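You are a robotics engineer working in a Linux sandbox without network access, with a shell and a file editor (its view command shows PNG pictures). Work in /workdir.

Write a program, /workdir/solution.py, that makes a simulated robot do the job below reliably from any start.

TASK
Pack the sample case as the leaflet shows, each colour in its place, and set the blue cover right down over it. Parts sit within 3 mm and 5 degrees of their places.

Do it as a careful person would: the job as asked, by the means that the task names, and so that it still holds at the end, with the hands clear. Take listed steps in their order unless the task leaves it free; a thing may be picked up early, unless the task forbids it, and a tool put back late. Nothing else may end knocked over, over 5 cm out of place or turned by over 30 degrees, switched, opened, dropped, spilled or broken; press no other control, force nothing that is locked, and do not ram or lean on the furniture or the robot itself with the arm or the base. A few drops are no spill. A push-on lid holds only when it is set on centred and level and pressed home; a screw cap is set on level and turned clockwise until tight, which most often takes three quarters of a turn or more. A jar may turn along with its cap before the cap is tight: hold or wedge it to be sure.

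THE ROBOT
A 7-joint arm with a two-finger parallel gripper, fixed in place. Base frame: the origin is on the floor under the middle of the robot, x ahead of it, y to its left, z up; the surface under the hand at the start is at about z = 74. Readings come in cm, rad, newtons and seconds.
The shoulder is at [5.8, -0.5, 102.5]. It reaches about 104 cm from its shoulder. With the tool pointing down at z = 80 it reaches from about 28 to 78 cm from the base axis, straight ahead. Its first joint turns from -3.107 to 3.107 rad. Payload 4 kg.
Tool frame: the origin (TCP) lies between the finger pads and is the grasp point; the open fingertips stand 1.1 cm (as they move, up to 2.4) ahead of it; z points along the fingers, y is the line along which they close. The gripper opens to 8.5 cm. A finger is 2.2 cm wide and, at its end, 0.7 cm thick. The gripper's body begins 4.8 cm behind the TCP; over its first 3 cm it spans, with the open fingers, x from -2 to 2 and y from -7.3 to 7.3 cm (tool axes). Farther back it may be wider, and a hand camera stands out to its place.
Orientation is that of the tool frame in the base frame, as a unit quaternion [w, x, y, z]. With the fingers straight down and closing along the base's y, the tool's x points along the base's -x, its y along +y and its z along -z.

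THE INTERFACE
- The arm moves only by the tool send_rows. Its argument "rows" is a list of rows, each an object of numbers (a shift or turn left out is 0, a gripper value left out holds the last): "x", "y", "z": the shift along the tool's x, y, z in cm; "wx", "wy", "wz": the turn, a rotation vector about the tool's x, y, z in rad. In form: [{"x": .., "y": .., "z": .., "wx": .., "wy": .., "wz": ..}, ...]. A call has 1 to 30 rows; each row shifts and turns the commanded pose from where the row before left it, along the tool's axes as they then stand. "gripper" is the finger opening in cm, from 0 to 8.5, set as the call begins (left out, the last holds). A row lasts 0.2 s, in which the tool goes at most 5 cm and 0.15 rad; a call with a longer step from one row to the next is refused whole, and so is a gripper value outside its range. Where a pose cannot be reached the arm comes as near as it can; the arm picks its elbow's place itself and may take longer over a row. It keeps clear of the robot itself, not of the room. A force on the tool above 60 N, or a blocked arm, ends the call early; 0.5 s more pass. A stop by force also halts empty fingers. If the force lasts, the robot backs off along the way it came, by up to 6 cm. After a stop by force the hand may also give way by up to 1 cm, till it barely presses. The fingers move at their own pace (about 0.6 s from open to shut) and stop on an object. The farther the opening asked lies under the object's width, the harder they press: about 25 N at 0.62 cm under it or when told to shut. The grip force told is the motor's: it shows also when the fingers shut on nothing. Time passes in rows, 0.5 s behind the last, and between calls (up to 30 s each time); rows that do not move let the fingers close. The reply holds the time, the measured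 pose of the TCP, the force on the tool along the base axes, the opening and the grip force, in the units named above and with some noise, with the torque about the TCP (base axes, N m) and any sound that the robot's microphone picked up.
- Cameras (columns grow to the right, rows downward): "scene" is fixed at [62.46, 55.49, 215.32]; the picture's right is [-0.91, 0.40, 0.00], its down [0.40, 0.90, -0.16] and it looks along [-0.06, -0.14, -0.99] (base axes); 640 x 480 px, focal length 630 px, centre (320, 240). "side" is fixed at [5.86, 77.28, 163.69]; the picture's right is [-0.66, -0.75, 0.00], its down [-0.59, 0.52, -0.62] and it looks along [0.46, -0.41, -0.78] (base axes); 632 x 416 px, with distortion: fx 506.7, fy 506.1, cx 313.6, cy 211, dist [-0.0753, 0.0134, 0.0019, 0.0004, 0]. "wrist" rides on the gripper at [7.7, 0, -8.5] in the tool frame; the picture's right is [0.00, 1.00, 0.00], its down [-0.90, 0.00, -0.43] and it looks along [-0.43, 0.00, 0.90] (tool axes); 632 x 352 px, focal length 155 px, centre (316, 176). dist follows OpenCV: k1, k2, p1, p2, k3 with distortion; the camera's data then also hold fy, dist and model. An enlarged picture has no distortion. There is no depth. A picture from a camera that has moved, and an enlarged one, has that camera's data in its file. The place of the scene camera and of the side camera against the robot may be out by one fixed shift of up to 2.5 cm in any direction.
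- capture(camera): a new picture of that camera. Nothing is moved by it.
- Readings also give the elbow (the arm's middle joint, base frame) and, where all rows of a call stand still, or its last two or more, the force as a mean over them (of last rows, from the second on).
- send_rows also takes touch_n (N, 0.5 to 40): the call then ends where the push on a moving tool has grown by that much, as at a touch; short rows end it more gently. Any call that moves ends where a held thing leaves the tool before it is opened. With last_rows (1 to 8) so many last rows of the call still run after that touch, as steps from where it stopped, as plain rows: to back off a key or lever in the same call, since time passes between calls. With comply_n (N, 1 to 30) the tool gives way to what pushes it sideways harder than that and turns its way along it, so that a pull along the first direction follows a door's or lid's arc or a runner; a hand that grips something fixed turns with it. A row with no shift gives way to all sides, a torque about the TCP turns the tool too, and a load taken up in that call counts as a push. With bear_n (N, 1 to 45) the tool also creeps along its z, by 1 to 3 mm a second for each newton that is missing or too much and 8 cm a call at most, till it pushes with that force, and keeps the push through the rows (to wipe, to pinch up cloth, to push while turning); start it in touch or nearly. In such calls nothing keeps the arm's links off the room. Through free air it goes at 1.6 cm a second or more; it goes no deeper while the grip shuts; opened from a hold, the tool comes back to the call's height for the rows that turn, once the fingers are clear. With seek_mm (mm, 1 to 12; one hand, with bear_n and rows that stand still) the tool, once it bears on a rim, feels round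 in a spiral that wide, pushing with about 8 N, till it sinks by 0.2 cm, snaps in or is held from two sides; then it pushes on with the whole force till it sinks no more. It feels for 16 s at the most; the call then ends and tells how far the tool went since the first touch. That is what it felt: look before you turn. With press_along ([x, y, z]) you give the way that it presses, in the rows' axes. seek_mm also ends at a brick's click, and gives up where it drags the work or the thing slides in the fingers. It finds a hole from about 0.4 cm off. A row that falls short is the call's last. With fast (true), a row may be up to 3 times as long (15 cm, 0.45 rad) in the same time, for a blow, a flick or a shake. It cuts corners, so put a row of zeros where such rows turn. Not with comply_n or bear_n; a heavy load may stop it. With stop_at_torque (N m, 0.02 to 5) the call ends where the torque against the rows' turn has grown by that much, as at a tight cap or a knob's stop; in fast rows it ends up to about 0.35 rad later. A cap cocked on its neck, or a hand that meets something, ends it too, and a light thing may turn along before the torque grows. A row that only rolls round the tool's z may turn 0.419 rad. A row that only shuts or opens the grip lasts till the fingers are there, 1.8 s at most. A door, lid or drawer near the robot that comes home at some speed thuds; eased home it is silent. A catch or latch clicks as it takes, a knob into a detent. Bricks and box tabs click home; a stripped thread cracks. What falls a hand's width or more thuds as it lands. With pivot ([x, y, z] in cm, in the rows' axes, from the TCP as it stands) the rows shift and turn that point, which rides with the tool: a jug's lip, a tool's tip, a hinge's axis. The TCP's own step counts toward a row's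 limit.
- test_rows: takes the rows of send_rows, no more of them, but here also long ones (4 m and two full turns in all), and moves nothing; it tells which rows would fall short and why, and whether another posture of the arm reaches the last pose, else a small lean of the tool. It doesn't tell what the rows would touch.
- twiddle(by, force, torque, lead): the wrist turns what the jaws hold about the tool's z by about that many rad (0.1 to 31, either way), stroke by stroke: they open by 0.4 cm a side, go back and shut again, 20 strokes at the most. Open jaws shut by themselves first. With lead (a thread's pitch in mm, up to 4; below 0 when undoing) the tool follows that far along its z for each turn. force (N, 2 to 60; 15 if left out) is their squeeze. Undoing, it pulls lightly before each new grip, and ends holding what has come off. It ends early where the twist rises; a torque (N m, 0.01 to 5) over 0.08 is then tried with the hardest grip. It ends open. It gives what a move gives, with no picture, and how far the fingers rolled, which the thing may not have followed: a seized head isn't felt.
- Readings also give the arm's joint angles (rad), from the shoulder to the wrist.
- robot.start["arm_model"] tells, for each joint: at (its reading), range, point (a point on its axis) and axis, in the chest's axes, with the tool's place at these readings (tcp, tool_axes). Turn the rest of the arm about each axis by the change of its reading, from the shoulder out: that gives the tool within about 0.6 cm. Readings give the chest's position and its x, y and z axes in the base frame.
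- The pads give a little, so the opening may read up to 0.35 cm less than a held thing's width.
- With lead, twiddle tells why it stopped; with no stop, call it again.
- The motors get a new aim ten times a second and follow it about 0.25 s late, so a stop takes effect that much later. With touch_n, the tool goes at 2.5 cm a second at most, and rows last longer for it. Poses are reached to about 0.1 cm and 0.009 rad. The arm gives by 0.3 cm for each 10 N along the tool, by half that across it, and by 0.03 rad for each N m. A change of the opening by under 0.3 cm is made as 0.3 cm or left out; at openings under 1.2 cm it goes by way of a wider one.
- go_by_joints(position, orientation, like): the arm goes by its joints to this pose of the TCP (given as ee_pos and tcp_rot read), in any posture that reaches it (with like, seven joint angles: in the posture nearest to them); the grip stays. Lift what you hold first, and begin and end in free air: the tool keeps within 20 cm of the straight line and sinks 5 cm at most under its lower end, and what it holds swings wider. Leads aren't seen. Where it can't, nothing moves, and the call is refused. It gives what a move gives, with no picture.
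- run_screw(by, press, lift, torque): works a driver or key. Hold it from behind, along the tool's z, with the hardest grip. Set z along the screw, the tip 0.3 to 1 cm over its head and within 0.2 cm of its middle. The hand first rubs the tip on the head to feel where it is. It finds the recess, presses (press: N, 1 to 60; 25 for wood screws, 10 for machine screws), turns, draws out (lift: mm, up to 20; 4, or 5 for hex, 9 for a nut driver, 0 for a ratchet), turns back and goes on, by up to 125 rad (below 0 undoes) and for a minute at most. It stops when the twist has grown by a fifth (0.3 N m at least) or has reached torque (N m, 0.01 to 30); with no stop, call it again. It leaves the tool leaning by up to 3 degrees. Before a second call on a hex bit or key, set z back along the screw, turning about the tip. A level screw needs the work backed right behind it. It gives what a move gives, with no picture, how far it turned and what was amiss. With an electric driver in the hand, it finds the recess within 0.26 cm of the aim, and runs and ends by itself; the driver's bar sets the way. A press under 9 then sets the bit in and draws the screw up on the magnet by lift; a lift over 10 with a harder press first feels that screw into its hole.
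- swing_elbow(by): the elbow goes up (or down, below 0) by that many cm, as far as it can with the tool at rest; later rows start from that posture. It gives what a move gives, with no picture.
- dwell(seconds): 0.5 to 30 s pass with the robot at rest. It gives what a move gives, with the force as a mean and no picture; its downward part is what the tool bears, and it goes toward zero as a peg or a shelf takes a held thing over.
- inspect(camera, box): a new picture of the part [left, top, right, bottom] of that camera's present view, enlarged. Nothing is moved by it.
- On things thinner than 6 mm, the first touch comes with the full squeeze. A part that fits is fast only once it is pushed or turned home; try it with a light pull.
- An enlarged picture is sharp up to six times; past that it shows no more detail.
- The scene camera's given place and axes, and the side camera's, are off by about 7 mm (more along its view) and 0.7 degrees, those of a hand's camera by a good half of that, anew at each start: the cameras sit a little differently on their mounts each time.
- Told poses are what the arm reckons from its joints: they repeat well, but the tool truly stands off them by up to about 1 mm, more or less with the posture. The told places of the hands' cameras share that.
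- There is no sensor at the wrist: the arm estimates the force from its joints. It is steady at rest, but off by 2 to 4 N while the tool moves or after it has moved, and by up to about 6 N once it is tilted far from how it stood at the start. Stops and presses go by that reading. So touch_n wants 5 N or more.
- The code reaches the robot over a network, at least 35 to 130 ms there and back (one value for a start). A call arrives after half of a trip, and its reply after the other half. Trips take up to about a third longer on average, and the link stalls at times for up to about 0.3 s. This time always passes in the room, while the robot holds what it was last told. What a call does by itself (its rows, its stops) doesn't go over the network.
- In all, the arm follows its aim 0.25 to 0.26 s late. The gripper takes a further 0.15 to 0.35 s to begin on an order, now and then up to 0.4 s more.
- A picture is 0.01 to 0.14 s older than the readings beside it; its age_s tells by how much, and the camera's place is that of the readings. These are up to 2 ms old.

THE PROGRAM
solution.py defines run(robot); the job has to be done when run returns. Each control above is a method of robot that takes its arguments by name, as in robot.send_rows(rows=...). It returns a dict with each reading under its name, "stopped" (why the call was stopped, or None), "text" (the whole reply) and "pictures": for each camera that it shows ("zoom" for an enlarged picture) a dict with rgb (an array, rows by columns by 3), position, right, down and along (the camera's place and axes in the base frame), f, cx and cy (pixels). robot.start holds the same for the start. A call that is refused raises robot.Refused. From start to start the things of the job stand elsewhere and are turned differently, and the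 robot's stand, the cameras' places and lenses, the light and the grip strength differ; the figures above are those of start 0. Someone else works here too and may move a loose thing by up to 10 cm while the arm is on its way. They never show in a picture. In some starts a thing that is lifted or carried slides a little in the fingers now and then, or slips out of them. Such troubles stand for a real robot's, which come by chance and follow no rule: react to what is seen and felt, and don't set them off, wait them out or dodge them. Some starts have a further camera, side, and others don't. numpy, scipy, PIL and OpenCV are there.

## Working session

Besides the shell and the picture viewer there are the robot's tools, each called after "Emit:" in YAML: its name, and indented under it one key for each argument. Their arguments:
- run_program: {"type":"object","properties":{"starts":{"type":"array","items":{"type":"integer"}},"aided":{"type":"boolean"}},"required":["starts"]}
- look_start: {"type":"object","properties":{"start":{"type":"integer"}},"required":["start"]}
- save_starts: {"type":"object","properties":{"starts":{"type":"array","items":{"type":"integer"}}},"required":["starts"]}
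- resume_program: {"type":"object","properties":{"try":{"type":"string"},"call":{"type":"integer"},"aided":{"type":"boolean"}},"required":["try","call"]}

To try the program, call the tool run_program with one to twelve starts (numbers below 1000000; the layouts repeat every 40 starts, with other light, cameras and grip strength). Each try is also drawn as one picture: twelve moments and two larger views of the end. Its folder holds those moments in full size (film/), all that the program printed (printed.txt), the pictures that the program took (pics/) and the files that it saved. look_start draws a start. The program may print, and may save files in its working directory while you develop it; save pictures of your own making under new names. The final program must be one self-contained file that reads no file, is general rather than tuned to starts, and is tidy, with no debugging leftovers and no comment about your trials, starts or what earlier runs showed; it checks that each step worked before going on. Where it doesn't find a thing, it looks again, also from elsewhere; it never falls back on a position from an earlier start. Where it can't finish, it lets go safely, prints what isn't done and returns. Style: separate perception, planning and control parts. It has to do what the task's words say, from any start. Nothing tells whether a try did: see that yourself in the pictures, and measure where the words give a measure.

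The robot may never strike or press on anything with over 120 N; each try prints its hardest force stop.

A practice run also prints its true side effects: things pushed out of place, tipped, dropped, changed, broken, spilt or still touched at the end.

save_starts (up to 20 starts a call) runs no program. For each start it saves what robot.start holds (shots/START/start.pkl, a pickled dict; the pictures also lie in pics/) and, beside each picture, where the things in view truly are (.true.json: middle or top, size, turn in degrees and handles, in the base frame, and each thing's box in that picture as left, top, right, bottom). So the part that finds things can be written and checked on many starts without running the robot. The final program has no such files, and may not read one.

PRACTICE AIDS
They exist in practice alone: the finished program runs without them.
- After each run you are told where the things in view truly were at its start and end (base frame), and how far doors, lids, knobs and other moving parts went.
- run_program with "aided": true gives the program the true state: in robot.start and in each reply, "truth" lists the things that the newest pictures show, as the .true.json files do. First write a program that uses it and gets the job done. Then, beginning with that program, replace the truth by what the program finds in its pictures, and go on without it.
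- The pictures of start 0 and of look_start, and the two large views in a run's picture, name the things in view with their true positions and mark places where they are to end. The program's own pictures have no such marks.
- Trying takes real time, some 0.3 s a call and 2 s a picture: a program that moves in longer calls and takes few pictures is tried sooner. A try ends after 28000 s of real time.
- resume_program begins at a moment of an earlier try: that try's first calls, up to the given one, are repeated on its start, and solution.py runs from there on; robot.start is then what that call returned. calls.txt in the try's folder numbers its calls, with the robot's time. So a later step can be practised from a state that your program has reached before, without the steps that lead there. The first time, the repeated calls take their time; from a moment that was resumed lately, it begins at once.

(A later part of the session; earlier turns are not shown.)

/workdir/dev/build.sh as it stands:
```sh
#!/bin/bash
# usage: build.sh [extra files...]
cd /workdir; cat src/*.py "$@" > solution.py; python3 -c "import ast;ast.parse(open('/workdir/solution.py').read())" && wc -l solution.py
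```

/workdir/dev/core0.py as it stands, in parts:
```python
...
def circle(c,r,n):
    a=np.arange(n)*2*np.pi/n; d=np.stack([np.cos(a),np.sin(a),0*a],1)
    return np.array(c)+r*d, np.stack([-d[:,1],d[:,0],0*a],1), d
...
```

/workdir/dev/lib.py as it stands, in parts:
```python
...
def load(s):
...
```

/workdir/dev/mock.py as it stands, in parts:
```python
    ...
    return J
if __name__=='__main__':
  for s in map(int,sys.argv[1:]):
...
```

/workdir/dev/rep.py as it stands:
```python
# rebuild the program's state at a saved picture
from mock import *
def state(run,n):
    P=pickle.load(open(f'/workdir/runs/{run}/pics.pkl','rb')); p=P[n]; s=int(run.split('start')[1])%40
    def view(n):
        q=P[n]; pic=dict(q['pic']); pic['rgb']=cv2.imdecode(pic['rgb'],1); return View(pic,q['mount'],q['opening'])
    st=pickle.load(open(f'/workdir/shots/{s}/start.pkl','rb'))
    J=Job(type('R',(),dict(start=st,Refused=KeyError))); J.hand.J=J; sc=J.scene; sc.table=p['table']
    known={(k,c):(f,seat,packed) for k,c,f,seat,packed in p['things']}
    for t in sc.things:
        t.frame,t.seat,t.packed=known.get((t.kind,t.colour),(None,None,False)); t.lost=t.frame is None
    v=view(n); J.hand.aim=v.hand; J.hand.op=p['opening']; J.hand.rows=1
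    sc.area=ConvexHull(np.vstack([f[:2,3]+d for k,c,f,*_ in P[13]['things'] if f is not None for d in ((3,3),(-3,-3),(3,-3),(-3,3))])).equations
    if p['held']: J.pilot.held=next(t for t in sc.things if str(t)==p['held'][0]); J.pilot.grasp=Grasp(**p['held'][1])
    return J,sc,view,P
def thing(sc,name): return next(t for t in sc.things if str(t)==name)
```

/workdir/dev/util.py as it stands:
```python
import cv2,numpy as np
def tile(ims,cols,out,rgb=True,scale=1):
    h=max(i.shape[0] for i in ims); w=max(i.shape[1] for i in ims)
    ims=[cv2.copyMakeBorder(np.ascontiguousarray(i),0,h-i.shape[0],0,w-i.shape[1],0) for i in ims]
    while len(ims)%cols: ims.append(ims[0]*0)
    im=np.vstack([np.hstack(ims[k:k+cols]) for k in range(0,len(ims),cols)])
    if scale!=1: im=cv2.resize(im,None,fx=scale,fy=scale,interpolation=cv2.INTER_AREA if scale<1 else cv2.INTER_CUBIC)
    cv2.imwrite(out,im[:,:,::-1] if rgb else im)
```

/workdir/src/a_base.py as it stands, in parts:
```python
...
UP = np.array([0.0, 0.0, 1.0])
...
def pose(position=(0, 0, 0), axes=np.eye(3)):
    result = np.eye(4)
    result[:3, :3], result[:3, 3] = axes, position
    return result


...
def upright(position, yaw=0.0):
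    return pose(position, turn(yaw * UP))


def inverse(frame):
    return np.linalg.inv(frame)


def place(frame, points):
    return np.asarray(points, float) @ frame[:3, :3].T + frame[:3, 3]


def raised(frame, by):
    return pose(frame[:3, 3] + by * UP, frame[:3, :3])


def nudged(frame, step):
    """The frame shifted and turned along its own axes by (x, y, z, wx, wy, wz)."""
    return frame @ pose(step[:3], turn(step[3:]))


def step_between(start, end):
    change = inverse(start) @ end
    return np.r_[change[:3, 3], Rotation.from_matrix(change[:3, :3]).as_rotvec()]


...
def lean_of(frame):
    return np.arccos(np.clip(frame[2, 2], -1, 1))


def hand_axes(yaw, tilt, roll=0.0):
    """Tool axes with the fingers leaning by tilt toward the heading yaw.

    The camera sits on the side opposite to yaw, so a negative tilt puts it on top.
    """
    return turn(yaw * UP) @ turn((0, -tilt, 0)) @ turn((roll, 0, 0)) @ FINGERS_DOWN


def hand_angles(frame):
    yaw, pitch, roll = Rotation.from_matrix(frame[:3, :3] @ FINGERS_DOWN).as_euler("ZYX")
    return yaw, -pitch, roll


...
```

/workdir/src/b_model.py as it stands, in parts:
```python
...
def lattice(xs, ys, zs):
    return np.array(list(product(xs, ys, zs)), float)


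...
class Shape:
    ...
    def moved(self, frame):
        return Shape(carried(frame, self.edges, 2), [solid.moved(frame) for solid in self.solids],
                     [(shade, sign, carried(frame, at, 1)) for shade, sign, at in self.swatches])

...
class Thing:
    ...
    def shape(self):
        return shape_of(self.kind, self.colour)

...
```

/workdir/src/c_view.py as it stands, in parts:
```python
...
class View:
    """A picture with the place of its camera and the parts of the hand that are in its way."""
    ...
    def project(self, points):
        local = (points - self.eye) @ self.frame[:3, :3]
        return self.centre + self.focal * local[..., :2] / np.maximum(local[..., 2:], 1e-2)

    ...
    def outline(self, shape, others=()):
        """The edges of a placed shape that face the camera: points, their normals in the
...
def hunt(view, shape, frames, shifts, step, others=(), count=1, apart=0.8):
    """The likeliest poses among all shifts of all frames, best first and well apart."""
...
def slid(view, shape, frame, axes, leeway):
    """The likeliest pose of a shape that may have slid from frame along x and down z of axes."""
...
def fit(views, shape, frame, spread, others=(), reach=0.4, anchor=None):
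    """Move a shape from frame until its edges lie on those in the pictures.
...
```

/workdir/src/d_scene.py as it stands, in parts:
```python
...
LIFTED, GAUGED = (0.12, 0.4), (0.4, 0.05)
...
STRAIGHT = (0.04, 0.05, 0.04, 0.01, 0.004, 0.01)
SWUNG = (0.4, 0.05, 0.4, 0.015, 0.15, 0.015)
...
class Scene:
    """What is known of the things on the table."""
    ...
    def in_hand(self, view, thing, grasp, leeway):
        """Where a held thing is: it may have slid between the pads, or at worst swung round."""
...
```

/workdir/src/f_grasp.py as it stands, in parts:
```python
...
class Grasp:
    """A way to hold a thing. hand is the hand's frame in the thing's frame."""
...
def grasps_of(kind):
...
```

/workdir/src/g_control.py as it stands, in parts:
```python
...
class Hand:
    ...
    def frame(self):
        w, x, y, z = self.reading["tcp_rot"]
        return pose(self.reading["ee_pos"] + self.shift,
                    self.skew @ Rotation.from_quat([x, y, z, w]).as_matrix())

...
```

View /workdir/runs/024_start1422/film.png

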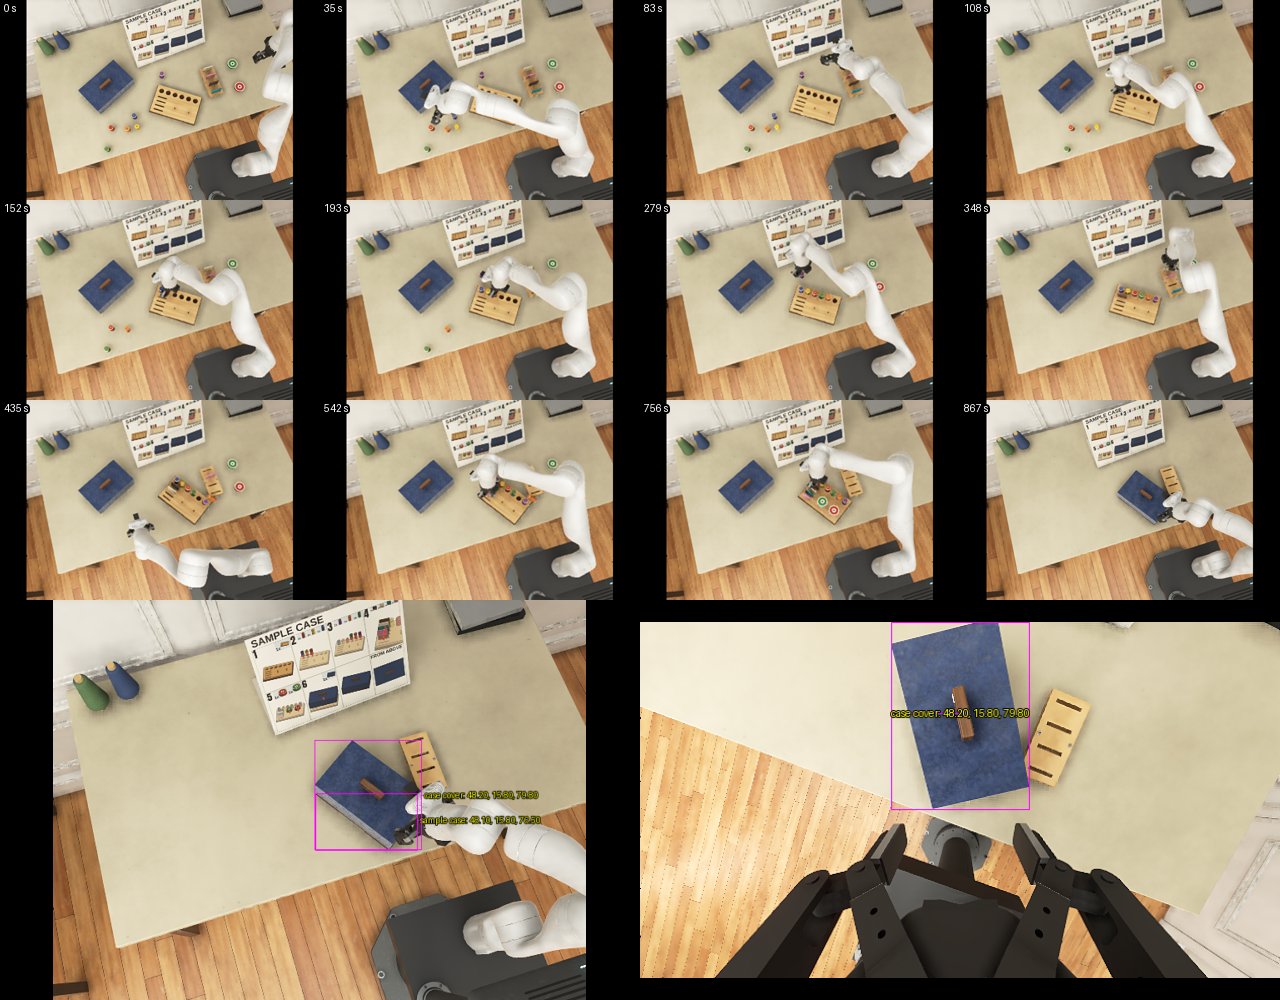

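```bash
cd /workdir; md5sum solution.py; ls runs/024_start1422; ls runs/024_start1422/pics | wc -l; ls runs/024_start1422/pics | grep png | tr '\n' ' '; cat runs/024_start1422/printed.txt; grep -n "inspect\|dwell\|capture" runs/024_start1422/calls.txt | awk '{printf "%s:%s:%s ", NR, $2, substr($4,1,1)}'
```

```text
6184267560c78fed551e09aee96dba83  solution.py
calls.txt
film
film.png
pics
printed.txt
solution.py
212
000_scene.png 000_side.png 000_wrist.png 005_zoom.png 009_zoom.png 012_zoom.png 016_zoom.png 019_zoom.png 023_zoom.png 028_zoom.png 032_zoom.png 036_zoom.png 041_zoom.png 046_zoom.png 047_zoom.png 048_zoom.png 053_zoom.png 063_zoom.png 067_zoom.png 073_zoom.png 078_zoom.png 087_zoom.png 092_zoom.png 099_zoom.png 105_zoom.png 114_zoom.png 118_zoom.png 125_zoom.png 130_zoom.png 139_zoom.png 145_zoom.png 152_zoom.png 157_zoom.png 166_zoom.png 171_zoom.png 176_zoom.png 180_zoom.png 189_zoom.png 193_zoom.png 200_zoom.png 205_zoom.png 213_zoom.png 218_zoom.png 223_zoom.png 227_zoom.png 236_zoom.png 240_zoom.png 246_zoom.png 250_zoom.png 259_zoom.png 262_zoom.png 269_zoom.png 276_zoom.png 283_zoom.png 290_zoom.png 295_zoom.png 304_zoom.png 307_zoom.png 310_zoom.png 313_zoom.png 317_zoom.png 320_zoom.png 323_zoom.png 328_zoom.png 337_zoom.png 341_zoom.png 347_zoom.png 354_zoom.png 363_zoom.png 367_zoom.png 372_zoom.png 376_zoom.png 385_zoom.png 389_zoom.png 394_zoom.png 398_zoom.png 407_zoom.png 411_zoom.png 416_zoom.png 419_zoom.png 422_zoom.png 425_zoom.png 428_zoom.png 434_zoom.png 445_zoom.png 455_zoom.png 463_zoom.png 472_zoom.png 476_zoom.png 482_zoom.png 485_zoom.png 488_zoom.png 499_zoom.png 502_zoom.png 505_zoom.png 508_zoom.png 513_zoom.png 524_zoom.png 527_zoom.png 537_zoom.png 540_zoom.png 544_zoom.png 553_zoom.png 558_zoom.png 565_zoom.png 568_zoom.png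 Setback: the teal card would not go into its place.
Setback: the teal card cannot be set down as it is held.
The case is packed and covered.
1:8.9:i 2:12.4:i 3:14.9:i 4:18.0:i 5:21.1:i 6:39.9:i 7:49.1:i 8:53.8:i 9:60.4:i 10:70.9:i 11:83.1:i 12:83.1:i 13:83.2:i 14:89.0:i 15:100.2:i 16:102.1:i 17:111.3:i 18:115.6:i 19:127.3:i 20:130.9:i 21:156.1:i 22:162.6:i 23:176.2:i 24:179.8:i 25:191.0:i 26:197.5:i 27:211.3:i 28:215.7:i 29:240.2:i 30:246.8:i 31:260.0:i 32:263.6:i 33:272.1:i 34:276.4:i 35:288.3:i 36:291.9:i 37:305.2:i 38:312.0:i 39:325.5:i 40:329.1:i 41:337.8:i 42:345.2:i 43:358.7:i 44:362.5:i 45:371.3:i 46:377.1:i 47:388.7:i 48:390.6:i 49:397.5:i 50:404.4:i 51:408.9:d 52:414.3:i 53:418.9:i 54:420.7:d 55:427.9:i 56:444.6:i 57:446.3:i 58:448.9:i 59:452.8:i 60:461.6:i 61:464.9:i 62:469.6:i 63:484.3:i 64:503.6:i 65:507.6:i 66:516.5:i 67:529.9:i 68:542.5:i 69:546.4:i 70:555.8:i 71:562.3:i 72:575.5:i 73:577.5:i 74:588.0:i 75:593.3:i 76:606.0:i 77:608.0:i 78:618.8:i 79:621.2:i 80:623.5:i 81:626.1:i 82:630.7:i 83:648.9:i 84:679.2:i 85:697.0:i 86:711.2:i 87:723.3:i 88:727.0:i 89:737.0:i 90:739.5:i 91:741.8:i 92:758.2:i 93:760.5:i 94:765.3:i 95:768.9:i 96:784.0:i 97:800.8:i 98:803.1:i 99:819.2:i 100:821.6:i 101:831.9:i 102:843.6:i 103:849.7:i 104:862.2:i 105:865.4:i 
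```

```bash
cd /workdir && python3 - <<'E'
import cv2,numpy as np
ns=[259,262,269,276,283,290,295,304,307,310,313,317]
ims=[]
for n in ns:
    i=cv2.imread(f'runs/024_start1422/pics/{n:03d}_zoom.png'); i=cv2.resize(i,(474,264),interpolation=cv2.INTER_AREA); cv2.putText(i,str(n),(5,20),0,0.7,(0,0,255),2); ims.append(i)
cv2.imwrite('dev/out/a.png',np.vstack([np.hstack(ims[k:k+3]) for k in range(0,12,3)]))
E
awk '$2>355 && $2<445' runs/024_start1422/calls.txt | awk '{printf "%s:%s:%s ", $1,$2,$4}'
```

```text
203:358.6:send_rows 204:358.7:inspect 205:358.9:test_rows 206:359.9:send_rows 207:362.4:send_rows 208:362.5:inspect 209:363.4:send_rows 210:367.9:send_rows 211:369.3:send_rows 212:371.2:send_rows 213:371.3:inspect 214:373.8:send_rows 215:373.9:test_rows 216:377.0:send_rows 217:377.1:inspect 218:377.9:send_rows 219:379.5:send_rows 220:381.8:send_rows 221:383.7:send_rows 222:383.9:test_rows 223:385.5:send_rows 224:388.7:send_rows 225:388.7:inspect 226:389.2:test_rows 227:390.6:send_rows 228:390.6:inspect 229:390.9:test_rows 230:391.9:send_rows 231:394.5:send_rows 232:394.8:test_rows 233:396.5:send_rows 234:397.5:send_rows 235:397.5:inspect 236:397.8:test_rows 237:398.8:send_rows 238:401.4:send_rows 239:401.6:test_rows 240:403.4:send_rows 241:404.3:send_rows 242:404.4:inspect 243:407.3:send_rows 244:408.9:dwell 245:409.1:test_rows 246:410.9:send_rows 247:414.2:send_rows 248:414.3:inspect 249:414.4:test_rows 250:415.4:send_rows 251:416.5:send_rows 252:416.8:test_rows 253:417.9:send_rows 254:418.9:send_rows 255:418.9:inspect 256:420.7:dwell 257:421.9:test_rows 258:423.3:send_rows 259:427.8:send_rows 260:427.9:inspect 261:428.7:send_rows 262:435.2:send_rows 263:438.5:send_rows 264:439.6:send_rows 265:441.8:send_rows 266:441.9:test_rows 267:444.5:send_rows 268:444.6:inspect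 269:444.9:test_rows 
```

View /workdir/dev/out/a.png

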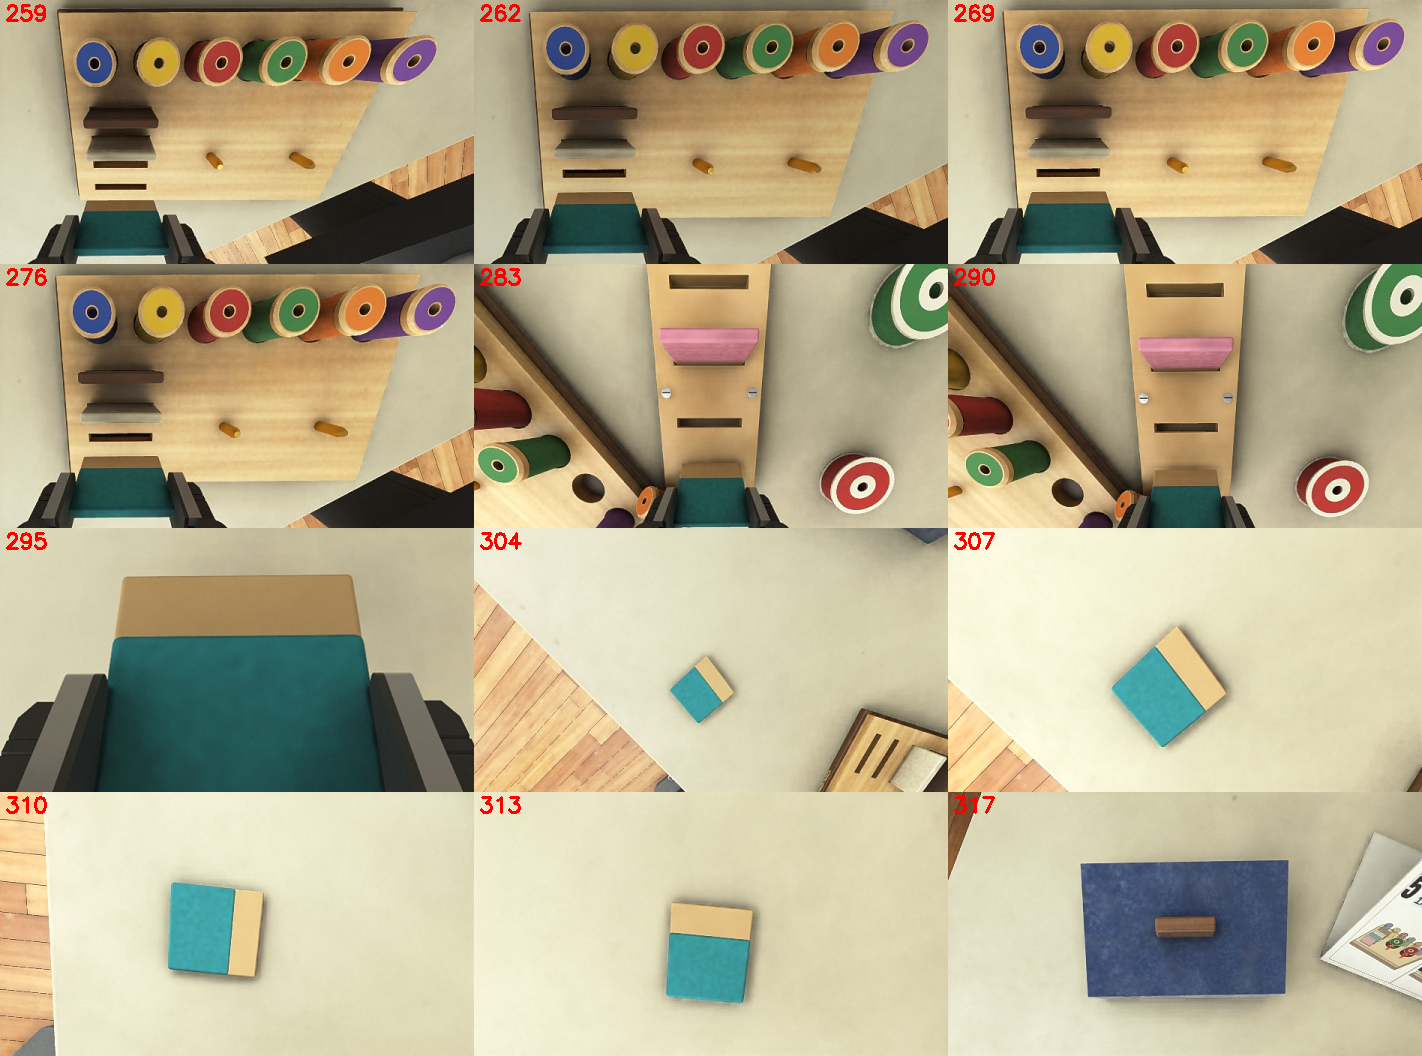

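```bash
cd /workdir && cp solution.py dev/final_024.py && dev/build.sh dev/trace.py
```

```text
2441 solution.py
```

Emit:
run_program:
  starts: [1422]
  aided: true

```text
start 1422: the program ran to its end; ended at 549 s after 330 calls; force stops 0; side effects: none; picture: runs/025_start1422/film.png
truly, at the start (base frame, cm): sample case middle [46.7, 21.4, 76.5], turned -125.0 degrees; blue silk bobbin middle [46.7, 44.5, 76.6], turned -93.0 degrees; yellow silk bobbin middle [40.7, 44.7, 76.6], turned 43.0 degrees; red silk bobbin middle [44.1, 57.6, 76.6], turned 6.0 degrees; green silk bobbin middle [34.2, 62.4, 76.6], turned -24.0 degrees; orange silk bobbin middle [41.1, 49.8, 76.6], turned 25.0 degrees; purple silk bobbin middle [64.6, 23.8, 76.6], turned 0.0 degrees; pink wool card middle [55.7, -1.5, 77.3], turned -90.0 degrees; teal wool card middle [46.7, -1.5, 77.3], turned -90.0 degrees; cream wool card middle [60.2, -1.5, 77.3], turned -90.0 degrees; brown wool card middle [51.2, -1.5, 77.3], turned -90.0 degrees; green braid reel middle [59.6, -16.3, 75.0], turned 155.0 degrees; red braid reel middle [45.8, -15.0, 75.0], turned 27.0 degrees; case cover middle [66.7, 54.2, 78.6], turned -63.0 degrees
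truly, at the end (base frame, cm): sample case middle [46.7, 21.3, 76.5], turned -125.0 degrees; blue silk bobbin middle [56.0, 26.5, 77.8], turned -111.0 degrees; yellow silk bobbin middle [53.8, 23.4, 77.8], turned 37.0 degrees; red silk bobbin middle [51.6, 20.2, 77.8], turned -29.0 degrees; green silk bobbin middle [49.5, 17.0, 77.8], turned -43.0 degrees; orange silk bobbin middle [47.3, 14.0, 77.8], turned 20.0 degrees; purple silk bobbin middle [45.1, 10.8, 77.8], turned 17.0 degrees; pink wool card middle [46.3, 31.3, 78.0], turned 55.0 degrees; teal wool card middle [48.3, 29.9, 78.0], turned 55.0 degrees; cream wool card middle [50.3, 28.6, 78.0], turned 55.0 degrees; brown wool card middle [52.3, 27.2, 78.0], turned 55.0 degrees; green braid reel middle [44.3, 22.8, 77.6], turned -149.0 degrees; red braid reel middle [40.0, 16.5, 77.6], turned 52.0 degrees; case cover middle [46.8, 21.4, 79.8], turned -125.0 degrees
The case is packed and covered.
```

```bash
cd /workdir/dev && cat > t38.py <<'E'
from rep import *
import json
for n in (227,236,240,246,250,259,262,269,276,283,290,295):
    j=json.load(open(f'/workdir/runs/024_start1422/pics/{n:03d}_zoom.json'))
    j['rgb']=cv2.imread(f'/workdir/runs/024_start1422/pics/{n:03d}_zoom.png')[:,:,::-1]
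    if n==227: print(j.keys())
    v=View(j); print(n,v.hand[:3,3].round(2),np.degrees(hand_angles(v.hand)).round(1))
E
python3 t38.py; grep -n "PLAN.*card" ../runs/025_start1422/trace.txt; cd ..; python3 - <<'E'
import cv2,numpy as np
ns=[240,246,250,259]
ims=[]
for n in ns:
    i=cv2.imread(f'runs/024_start1422/pics/{n:03d}_zoom.png'); cv2.putText(i,str(n),(5,20),0,0.7,(0,0,255),2); ims.append(i)
cv2.imwrite('dev/out/a.png',np.vstack([np.hstack(ims[k:k+2]) for k in range(0,4,2)]))
E
```

```text
dict_keys(['position', 'right', 'down', 'along', 'f', 'cx', 'cy', 'age_s', 'rgb'])
227 [60.27 -1.65 85.6 ] [89.9  0.  -0.1]
236 [50.26 28.61 88.16] [-124.3   -0.2   -0.4]
240 [50.28 28.6  83.34] [-124.4    0.2    0.2]
246 [50.38 28.6  85.58] [-124.4   -0.3   -0.4]
250 [46.81 -1.73 84.98] [-179.3    1.9    0.2]
259 [48.42 29.97 87.53] [145.6   5.3  -0.1]
262 [47.55 30.62 85.72] [145.4  -7.8   0.4]
269 [47.57 30.65 85.69] [145.4  -7.8   0.4]
276 [47.57 30.65 85.7 ] [145.4  -7.8   0.4]
283 [45.69 -1.7  80.56] [-179.8   -7.9    0.3]
290 [45.66 -1.52 81.52] [179.8  -7.5   0.1]
295 [39.62 43.2  81.99] [180.  -26.2   0.6]
235:PLAN brown card cost 0.00 (array([0, -0, 0])) [0.  0.  4.7] w0.7 0.2s
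267:PLAN cream card cost 0.00 (array([0, -0, 0])) [0.  0.  4.7] w0.7 0.4s
297:PLAN teal card cost 0.00 (array([0, -0, 0])) [0.  0.  4.7] w0.7 0.3s
328:PLAN pink card cost 0.00 (array([0, -0, 0])) [0.  0.  4.7] w0.7 0.4s
```

View /workdir/dev/out/a.png

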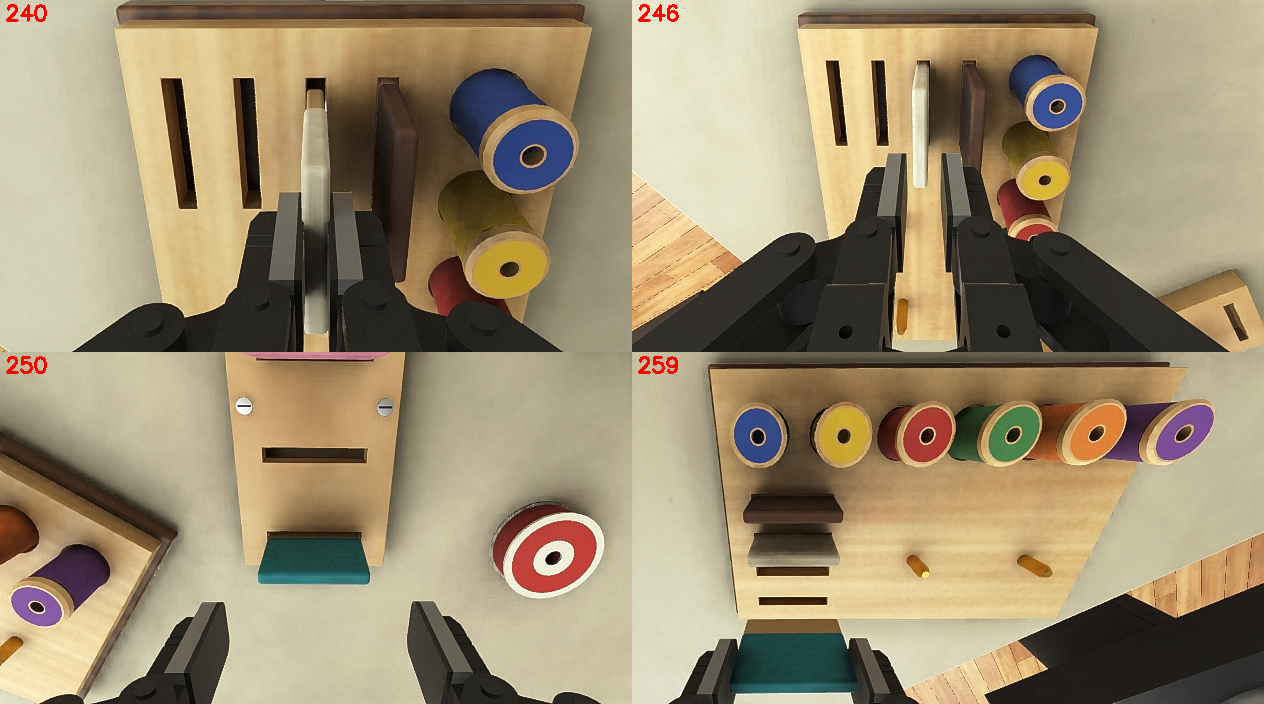

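```bash
cd /workdir/dev && cat > t39.py <<'E'
from rep import *
import json
P=pickle.load(open('/workdir/runs/025_start1422/pics.pkl','rb')); mount=P[-1]['mount']
def V(n,op):
    j=json.load(open(f'/workdir/runs/024_start1422/pics/{n:03d}_zoom.json'))
    j['rgb']=cv2.imread(f'/workdir/runs/024_start1422/pics/{n:03d}_zoom.png')[:,:,::-1].copy()
    return View(j,mount,op)
def draw(v,shape,frames):
    im=(v.colours[:,:,::-1]*255).astype('u1').copy(); im=cv2.resize(im,None,fx=2,fy=2)
    for f,c in zip(frames,((0,0,255),(0,255,0),(255,0,255))):
        p,_,_,seen=v.outline(shape.moved(f),v.screens)
        for x,y in v.project(p[seen])*2: cv2.circle(im,(int(x),int(y)),2,c,-1)
    return im
if __name__=='__main__':
  sc=Scene(); t=thing(sc,'teal card'); ims=[]
  for gi,g in enumerate([g for g in grasps_of('card') if g.width==5.0 and g.cost<4.2 and abs(np.degrees(hand_angles(g.hand)[1])-5)<1]):
    print('grasp',g.cost,g.contact,inverse(g.hand)[:3,3])
    for n in (259,262,269):
        v=V(n,4.95); e=v.hand@inverse(g.hand)
        r=sc.in_hand(v,t,g,LIFTED)
        st=fit([v],t.shape,e,STRAIGHT,(),0.2,pose(place(e,g.contact),hand_axes(hand_angles(v.hand)[0],0)))
        print(n,f'steady {st.support:.2f} result {r.support:.2f} edges {r.edges}',step_between(e,r.frame).round(2),'hang',round(v.hand[2,3]-r.frame[2,3],2))
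        if gi==0 and n==259: ims.append(draw(v,t.shape,[e,r.frame])[380:,60:620])
        g=replace(g,hand=inverse(r.frame)@v.hand)
  cv2.imwrite('out/a.png',cv2.resize(ims[0],None,fx=2,fy=2))
E
python3 t39.py
```

```text
grasp 3.0883883476483183 [0.  0.  4.5] [ 0.392 -0.     5.555]
259 steady 0.37 result 1.00 edges 53 [ 0.02  0.54  0.2   0.13 -0.    0.  ] hang 5.37
262 steady 1.00 result 1.00 edges 52 [-0.   -0.01  0.01 -0.   -0.    0.  ] hang 5.36
269 steady 1.00 result 1.00 edges 52 [-0.   -0.    0.01  0.   -0.    0.  ] hang 5.36
grasp 3.4383883476483184 [0.  0.  4.3] [ 0.375 -0.     5.955]
259 steady 0.48 result 0.57 edges 58 [-0.08  0.01 -0.16 -0.    0.    0.  ] hang 6.13
262 steady 0.37 result 1.00 edges 53 [ 0.08  0.46  0.77  0.13 -0.01 -0.  ] hang 5.36
269 steady 1.00 result 1.00 edges 52 [ 0.01 -0.    0.01  0.   -0.   -0.  ] hang 5.36
grasp 3.7883883476483184 [0.  0.  3.9] [ 0.34  -0.     6.357]
259 steady 0.42 result 1.00 edges 54 [-0.    0.5   0.84  0.12  0.    0.  ] hang 5.52
262 steady 1.00 result 1.00 edges 54 [-0.   -0.01  0.01 -0.   -0.    0.  ] hang 5.53
269 steady 1.00 result 1.00 edges 54 [ 0.   -0.01  0.01  0.   -0.    0.  ] hang 5.52
grasp 4.138388347648318 [0.  0.  3.7] [ 0.322 -0.     6.458]
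259 steady 0.42 result 1.00 edges 54 [ 0.    0.47  0.96  0.12 -0.    0.  ] hang 5.5
262 steady 1.00 result 1.00 edges 54 [-0.   -0.01  0.01 -0.   -0.    0.  ] hang 5.51
269 steady 1.00 result 1.00 edges 54 [-0.   -0.01  0.01  0.   -0.    0.  ] hang 5.5
```

View /workdir/dev/out/a.png

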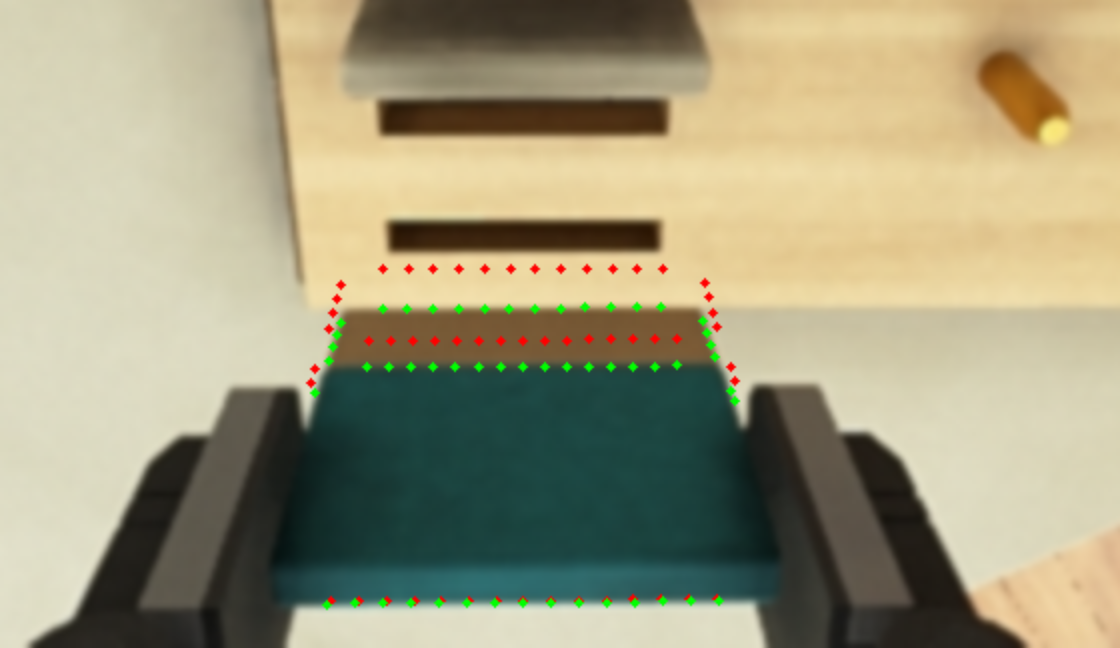

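```bash
cd /workdir/dev && cat > t40.py <<'E'
from t39 import *
sc=Scene(); t=thing(sc,'teal card')
g0=[g for g in grasps_of('card') if g.width==5.0 and g.cost<3.2 and abs(np.degrees(hand_angles(g.hand)[1])-5)<1][0]
v=V(262,4.95); yaw=hand_angles(v.hand)[0]-np.pi/2
f=upright((48.3,29.9,v.hand[2,3]-3.95),yaw)
g=replace(g0,hand=inverse(f)@v.hand); print(g.hand.round(2))
ims=[]
for n in (259,262,269,283):
    v=V(n,4.95); e=v.hand@inverse(g.hand)
    st=fit([v],t.shape,e,STRAIGHT,(),0.2,pose(place(e,g.contact),hand_axes(hand_angles(v.hand)[0],0)))
    sw=fit([v],t.shape,e,SWUNG,(),0.4,pose(place(e,g.contact),v.hand[:3,:3]))
    r=sc.in_hand(v,t,g,LIFTED)
    print(n,f'steady {st.support:.2f} {st.edges} swung {sw.support:.2f} {sw.edges}',step_between(e,sw.frame).round(2),f'result {r.support:.2f}',step_between(e,r.frame).round(2))
    if n==262: ims.append(draw(v,t.shape,[e,r.frame])[380:,60:620])
cv2.imwrite('out/a.png',cv2.resize(ims[0],None,fx=1.5,fy=1.5))
# robustness of the first estimate to the assumed hold
rng=np.random.default_rng(0); v=V(259,4.95)
for k in range(24):
    d=np.r_[0,rng.normal()*.15,rng.normal()*.15,rng.normal()*.03,0,0]
    gg=replace(g0,hand=nudged(np.eye(4),d)@g0.hand); r=sc.in_hand(v,t,gg,LIFTED)
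    print(f'{r.support:.2f} n{r.edges} hang {v.hand[2,3]-r.frame[2,3]:.2f} lean {lean_of(r.frame):.2f}',end=' | ')
E
python3 t40.py; cat t25.py t26.py
```

```text
[[ 0.   -1.   -0.01  0.17]
 [-0.99  0.   -0.14  1.02]
 [ 0.14  0.01 -0.99  3.95]
 [ 0.    0.    0.    1.  ]]
259 steady 0.80 66 swung 0.83 63 [-0.02  0.1  -0.36 -0.02  0.01  0.  ] result 0.80 [ 0.05 -0.   -0.01 -0.   -0.   -0.  ]
262 steady 0.81 62 swung 0.83 63 [-0.01  0.09 -0.36 -0.03  0.    0.  ] result 0.81 [ 0.03  0.01 -0.01  0.    0.    0.  ]
269 steady 0.80 64 swung 0.86 63 [ 0.01  0.15 -0.52 -0.04 -0.    0.  ] result 0.80 [ 0.04  0.01 -0.01  0.   -0.    0.  ]
283 steady 0.26 58 swung 0.65 69 [ 0.13 -0.04  0.54  0.02 -0.01 -0.  ] result 0.64 [ 0.06  0.06  0.24  0.   -0.    0.  ]
1.00 n54 hang 5.55 lean 0.12 | 1.00 n54 hang 5.54 lean 0.12 | 1.00 n54 hang 5.57 lean 0.12 | 0.57 n58 hang 6.23 lean 0.00 | 1.00 n53 hang 5.39 lean 0.13 | 1.00 n54 hang 5.51 lean 0.12 | 1.00 n54 hang 5.54 lean 0.12 | 1.00 n54 hang 5.50 lean 0.12 | 1.00 n54 hang 5.49 lean 0.12 | 0.57 n58 hang 6.25 lean 0.01 | 0.57 n58 hang 6.15 lean 0.01 | 1.00 n54 hang 5.51 lean 0.12 | 0.56 n59 hang 6.28 lean 0.02 | 0.89 n66 hang 3.99 lean 0.23 | 0.56 n54 hang 5.76 lean 0.01 | 1.00 n54 hang 5.57 lean 0.12 | 0.63 n54 hang 5.77 lean 0.01 | 0.60 n60 hang 6.37 lean 0.02 | 0.56 n59 hang 6.28 lean 0.01 | 1.00 n54 hang 5.46 lean 0.12 | 0.68 n38 hang 5.37 lean 0.05 | 1.00 n54 hang 5.50 lean 0.12 | 0.75 n55 hang 5.80 lean 0.02 | 0.57 n54 hang 5.57 lean 0.02 | # build a set of in-hand pictures with the true slide, for testing in_hand
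from lib import *
H={'bobbin':2.6,'card':2.8,'reel':1.0,'cover':4.6}
D=[]
for r in sorted(glob.glob('/workdir/runs/01[6-9]_start*'))+sorted(glob.glob('/workdir/runs/02*_start*')):
    P=pickle.load(open(r+'/pics.pkl','rb')); first=None
    for n,p in enumerate(P):
        if not p['held']: first=None; continue
        if first is None or first[0]!=p['held'][0]: first=p['held']; cnt=0
        cnt+=1; tr=None
        nm=first[0].split(); th=Thing(nm[-1],nm[0] if len(nm)>1 else ''); tr=p['truth'].get(tname(th))
        if cnt>2 or not tr or p['opening']<.3: continue
        pic=dict(p['pic']); pic['rgb']=cv2.imdecode(pic['rgb'],1); v=View(pic,p['mount'],p['opening']); g=Grasp(**first[1])
        F=v.hand@inverse(g.hand); e=tr['centre']-place(F,(0,0,H[th.kind])); dt=abs(wrap(np.degrees(lean_of(F))-tr['tilt'],180))
        if F[2,3]<74.5: continue
        if np.abs(e).max()>.27 or dt>3: print(r[-11:],n,th,e.round(2),round(dt,1),'tilt',round(np.degrees(hand_angles(v.hand)[1])),'w',g.width)
        D.append((r[-11:],n,p['pic'],p['mount'],p['opening'],th.kind,th.colour,first[1],e,dt))
pickle.dump(D,open('out/held.pkl','wb')); print(len(D))
# in_hand against known slides
from lib import *
import lib
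D=pickle.load(open('out/held.pkl','rb'))
H={'bobbin':2.6,'card':2.8,'reel':1.0,'cover':4.6}
CASES=[(0,0),(.1,0),(-.1,0),(0,.3),(0,.6),(.05,1.2),(-.05,2.0),(0,-.5)]
def ev(f,kinds=None,verbose=False):
    R={}; sc=Scene()
    for r,n,pic,mount,op,kind,colour,g,e,dt in D:
        if kinds and kind not in kinds or dt>3 or np.abs(e[:2]).max()>.27 or e[2]<-1.5: continue
        pic=dict(pic); pic['rgb']=cv2.imdecode(pic['rgb'],1); v=View(pic,mount,op); g=Grasp(**g); th=Thing(kind,colour)
        ref=v.hand@inverse(g.hand)
        if e[2]<-.27: ref=raised(ref,e[2])
        ax=hand_axes(hand_angles(v.hand)[0],0)[:,0]
        for x,s in CASES:
            prior=pose(x*ax+s*UP)@ref; res=f(sc,v,th,replace(g,hand=inverse(prior)@v.hand))
            d=place(res.frame,(0,0,H[kind]))-place(ref,(0,0,H[kind])); a=np.degrees(np.arccos(np.clip(res.frame[:3,2]@ref[:3,2],-1,1)))
            bad=abs(d@ax)>.17 or abs(d[2])>.45 or a>3
            R.setdefault(kind,{}).setdefault((x,s),[]).append((d@ax,d[2],bad))
            if bad and verbose: print(r,n,colour,kind,(x,s),f'dx {d@ax:.2f} dz {d[2]:.2f} a {a:.1f} sup {res.support:.2f}')
    for k in R:
        print(k,len(R[k][0,0]),' '.join(f'{c}:{int(np.array(a)[:,2].sum())}' for c,a in R[k].items()),'| sd',np.std(R[k][0,0],0)[:2].round(3),np.std(R[k][CASES[4]],0)[:2].round(3),'mean',np.mean(R[k][0,0],0)[:2].round(3),np.mean(R[k][CASES[4]],0)[:2].round(3))
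if __name__=='__main__': ev(lambda *a:Scene.in_hand(*a,LIFTED),sys.argv[2:],sys.argv[1]=='v')
```

View /workdir/dev/out/a.png

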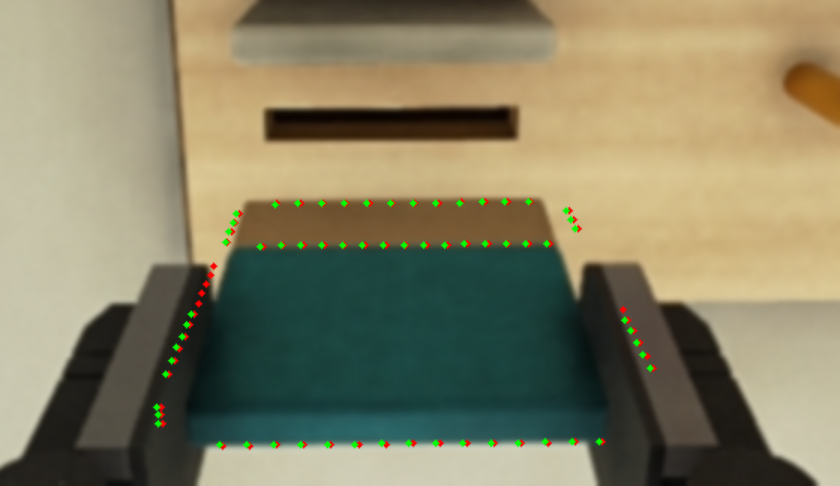

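```bash
cd /workdir/dev && python3 t25.py | tail -1 && cat > t41.py <<'E'
# in_hand against known slides and swings
from lib import *
D=pickle.load(open('out/held.pkl','rb'))
H={'bobbin':2.6,'card':2.8,'reel':1.0,'cover':4.6}
CASES=[(0,0,0),(0,.6,0),(.05,1.2,0),(0,0,.12),(0,0,-.12),(0,.4,.25),(0,.2,-.25)]
def variant(thr,pen,margin=.22):
    def in_hand(view, thing, grasp, leeway):
        expected, level = view.hand @ inverse(grasp.hand), hand_axes(hand_angles(view.hand)[0], 0)
        moved, steady = (fit([view], thing.shape, frame, STRAIGHT, (), 0.2, pose(place(frame, grasp.contact), level))
                         for frame in (slid(view, thing.shape, expected, level, leeway), expected))
        straight = steady if steady.support > moved.support + 0.05 else moved
        if straight.support >= 0.9: return straight,[],expected
        pads = pose(place(expected, grasp.contact), view.hand[:3, :3])
        ticks = np.arange(-2.0, 2.1, 0.2)
        frames = [nudged(pads, np.r_[0, 0, 0, 0, angle, 0]) @ inverse(pads) @ expected for angle in np.linspace(-0.6, 0.6, 21)]
        found = hunt(view, thing.shape, frames, lattice(ticks, [0], ticks) @ pads[:3, :3].T, 0.2, view.screens, 3)
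        return straight,[fit([view], thing.shape, frame, SWUNG, (), 0.4, pads) for _, frame in [(0, expected), *found]],expected
    return in_hand
f=variant(0,0); R=[]; cnt={}
k=int(sys.argv[1]); rng=np.random.default_rng(k)
for i,(r,n,pic,mount,op,kind,colour,g,e,dt) in enumerate(D):
    key=(kind,g['width'])
    if i%2!=k or dt>2 or np.abs(e[:2]).max()>.2 or e[2]<-1.5: continue
    if key!=('card',5.0) and rng.random()>{'bobbin':.13,'card':.25,'reel':.2,'cover':.2}[kind]: continue
    pic=dict(pic); pic['rgb']=cv2.imdecode(pic['rgb'],1); v=View(pic,mount,op); g=Grasp(**g); th=Thing(kind,colour)
    ref=v.hand@inverse(g.hand)
    if e[2]<-.27: ref=raised(ref,e[2])
    ax=hand_axes(hand_angles(v.hand)[0],0)[:,0]; pads=pose(place(ref,g.contact),v.hand[:3,:3])
    for c in CASES:
        prior=pose(c[0]*ax+c[1]*UP)@nudged(pads,np.r_[0,0,0,0,c[2],0])@inverse(pads)@ref
        st,sw,ex=f(v,th,replace(g,hand=inverse(prior)@v.hand),LIFTED)
        def info(res):
            d=res.frame[:3,3]-ref[:3,3]; a=np.degrees(np.arccos(np.clip(res.frame[:3,2]@ref[:3,2],-1,1)))
            return (res.support,res.edges,res.evidence,place(res.frame,g.contact)-place(ex,g.contact),d@ax,d[2],a)
        R.append((key,c,r,n,info(st),[info(s) for s in sw]))
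pickle.dump(R,open(f'out/sw{k}.pkl','wb'))
E
(python3 t41.py 0 & python3 t41.py 1; wait); cat > t42.py <<'E'
import pickle,numpy as np
R=pickle.load(open('out/sw0.pkl','rb'))+pickle.load(open('out/sw1.pkl','rb'))
def ev(thr,pen,up,margin):
    T={}
    for key,c,r,n,st,sw in R:
        res=st
        if st[0]<thr and sw:
            sc=lambda s:s[2]-s[1]*(pen*np.linalg.norm(s[3])+up*max(s[3][2],0))
            b=max(sw,key=sc)
            if b[2]>st[2]+margin*st[1]: res=b
        t=T.setdefault(key,{}).setdefault(c,[0,0,0]); t[0]+=1; t[1]+=abs(res[4])>.25 or res[6]>4 or abs(res[5])>.6; t[2]+=res[5]>.9
    print((thr,pen,up,margin))
    for k in sorted(T):
        if T[k][0,0,0][0]>5: print('   ',k,T[k][0,0,0][0],' '.join(f'{t[1]}/{t[2]}' for t in T[k].values()))
for a in ((.55,0,0,.22),(.55,.1,0,.22),(.75,.1,0,.22),(.9,.1,0,.22),(.9,.1,.1,.22),(.9,.1,.1,.15)): ev(*a)
E
python3 t42.py
```

```text
23_start925 35 purple bobbin [ 0.07  0.1  -0.45] 0.8 tilt 0 w 2.6
(0.55, 0, 0, 0.22)
    ('bobbin', 2.6) 28 0/0 1/0 1/0 14/0 4/0 2/0 3/0
    ('card', 0.7) 25 1/0 1/0 1/0 25/0 25/0 25/0 25/0
    ('card', 5.0) 27 0/0 0/0 2/2 17/1 15/0 18/5 14/4
    ('reel', 5.4) 22 0/0 0/0 0/0 3/0 5/0 0/0 1/0
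(0.55, 0.1, 0, 0.22)
    ('bobbin', 2.6) 28 0/0 1/0 1/0 14/0 4/0 2/0 3/0
    ('card', 0.7) 25 1/0 1/0 1/0 25/0 25/0 25/0 25/0
    ('card', 5.0) 27 0/0 0/0 2/2 15/0 14/0 14/4 13/4
    ('reel', 5.4) 22 0/0 0/0 0/0 3/0 5/0 0/0 1/0
(0.75, 0.1, 0, 0.22)
    ('bobbin', 2.6) 28 0/0 1/0 1/0 2/0 2/0 2/0 3/0
    ('card', 0.7) 25 1/0 1/0 1/0 25/0 23/0 24/0 24/1
    ('card', 5.0) 27 0/0 0/0 2/2 7/0 8/1 8/4 12/4
    ('reel', 5.4) 22 0/0 0/0 0/0 1/0 1/0 0/0 1/0
(0.9, 0.1, 0, 0.22)
    ('bobbin', 2.6) 28 0/0 1/0 1/0 2/0 2/0 2/0 3/0
    ('card', 0.7) 25 1/0 2/0 2/1 24/0 22/0 24/0 23/1
    ('card', 5.0) 27 0/0 0/0 3/3 5/0 7/1 8/4 11/4
    ('reel', 5.4) 22 0/0 0/0 0/0 1/0 1/0 0/0 0/0
(0.9, 0.1, 0.1, 0.22)
    ('bobbin', 2.6) 28 0/0 1/0 1/0 2/0 2/0 2/0 3/0
    ('card', 0.7) 25 1/0 2/0 2/1 24/0 22/0 24/0 23/1
    ('card', 5.0) 27 0/0 0/0 3/3 5/0 7/1 8/4 11/3
    ('reel', 5.4) 22 0/0 0/0 0/0 1/0 1/0 0/0 0/0
(0.9, 0.1, 0.1, 0.15)
    ('bobbin', 2.6) 28 0/0 1/0 1/0 2/0 2/0 2/0 3/0
    ('card', 0.7) 25 1/0 2/0 2/1 21/0 21/0 24/0 23/1
    ('card', 5.0) 27 0/0 0/0 3/3 4/0 7/1 8/4 10/3
    ('reel', 5.4) 22 0/0 0/0 0/0 0/0 1/0 0/0 0/0Traceback (most recent call last):
  File "/workdir/dev/t25.py", line 6, in <module>
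    P=pickle.load(open(r+'/pics.pkl','rb')); first=None
                  ~~~~^^^^^^^^^^^^^^^^^^^^
FileNotFoundError: [Errno 2] No such file or directory: '/workdir/runs/024_start1011/pics.pkl'
```

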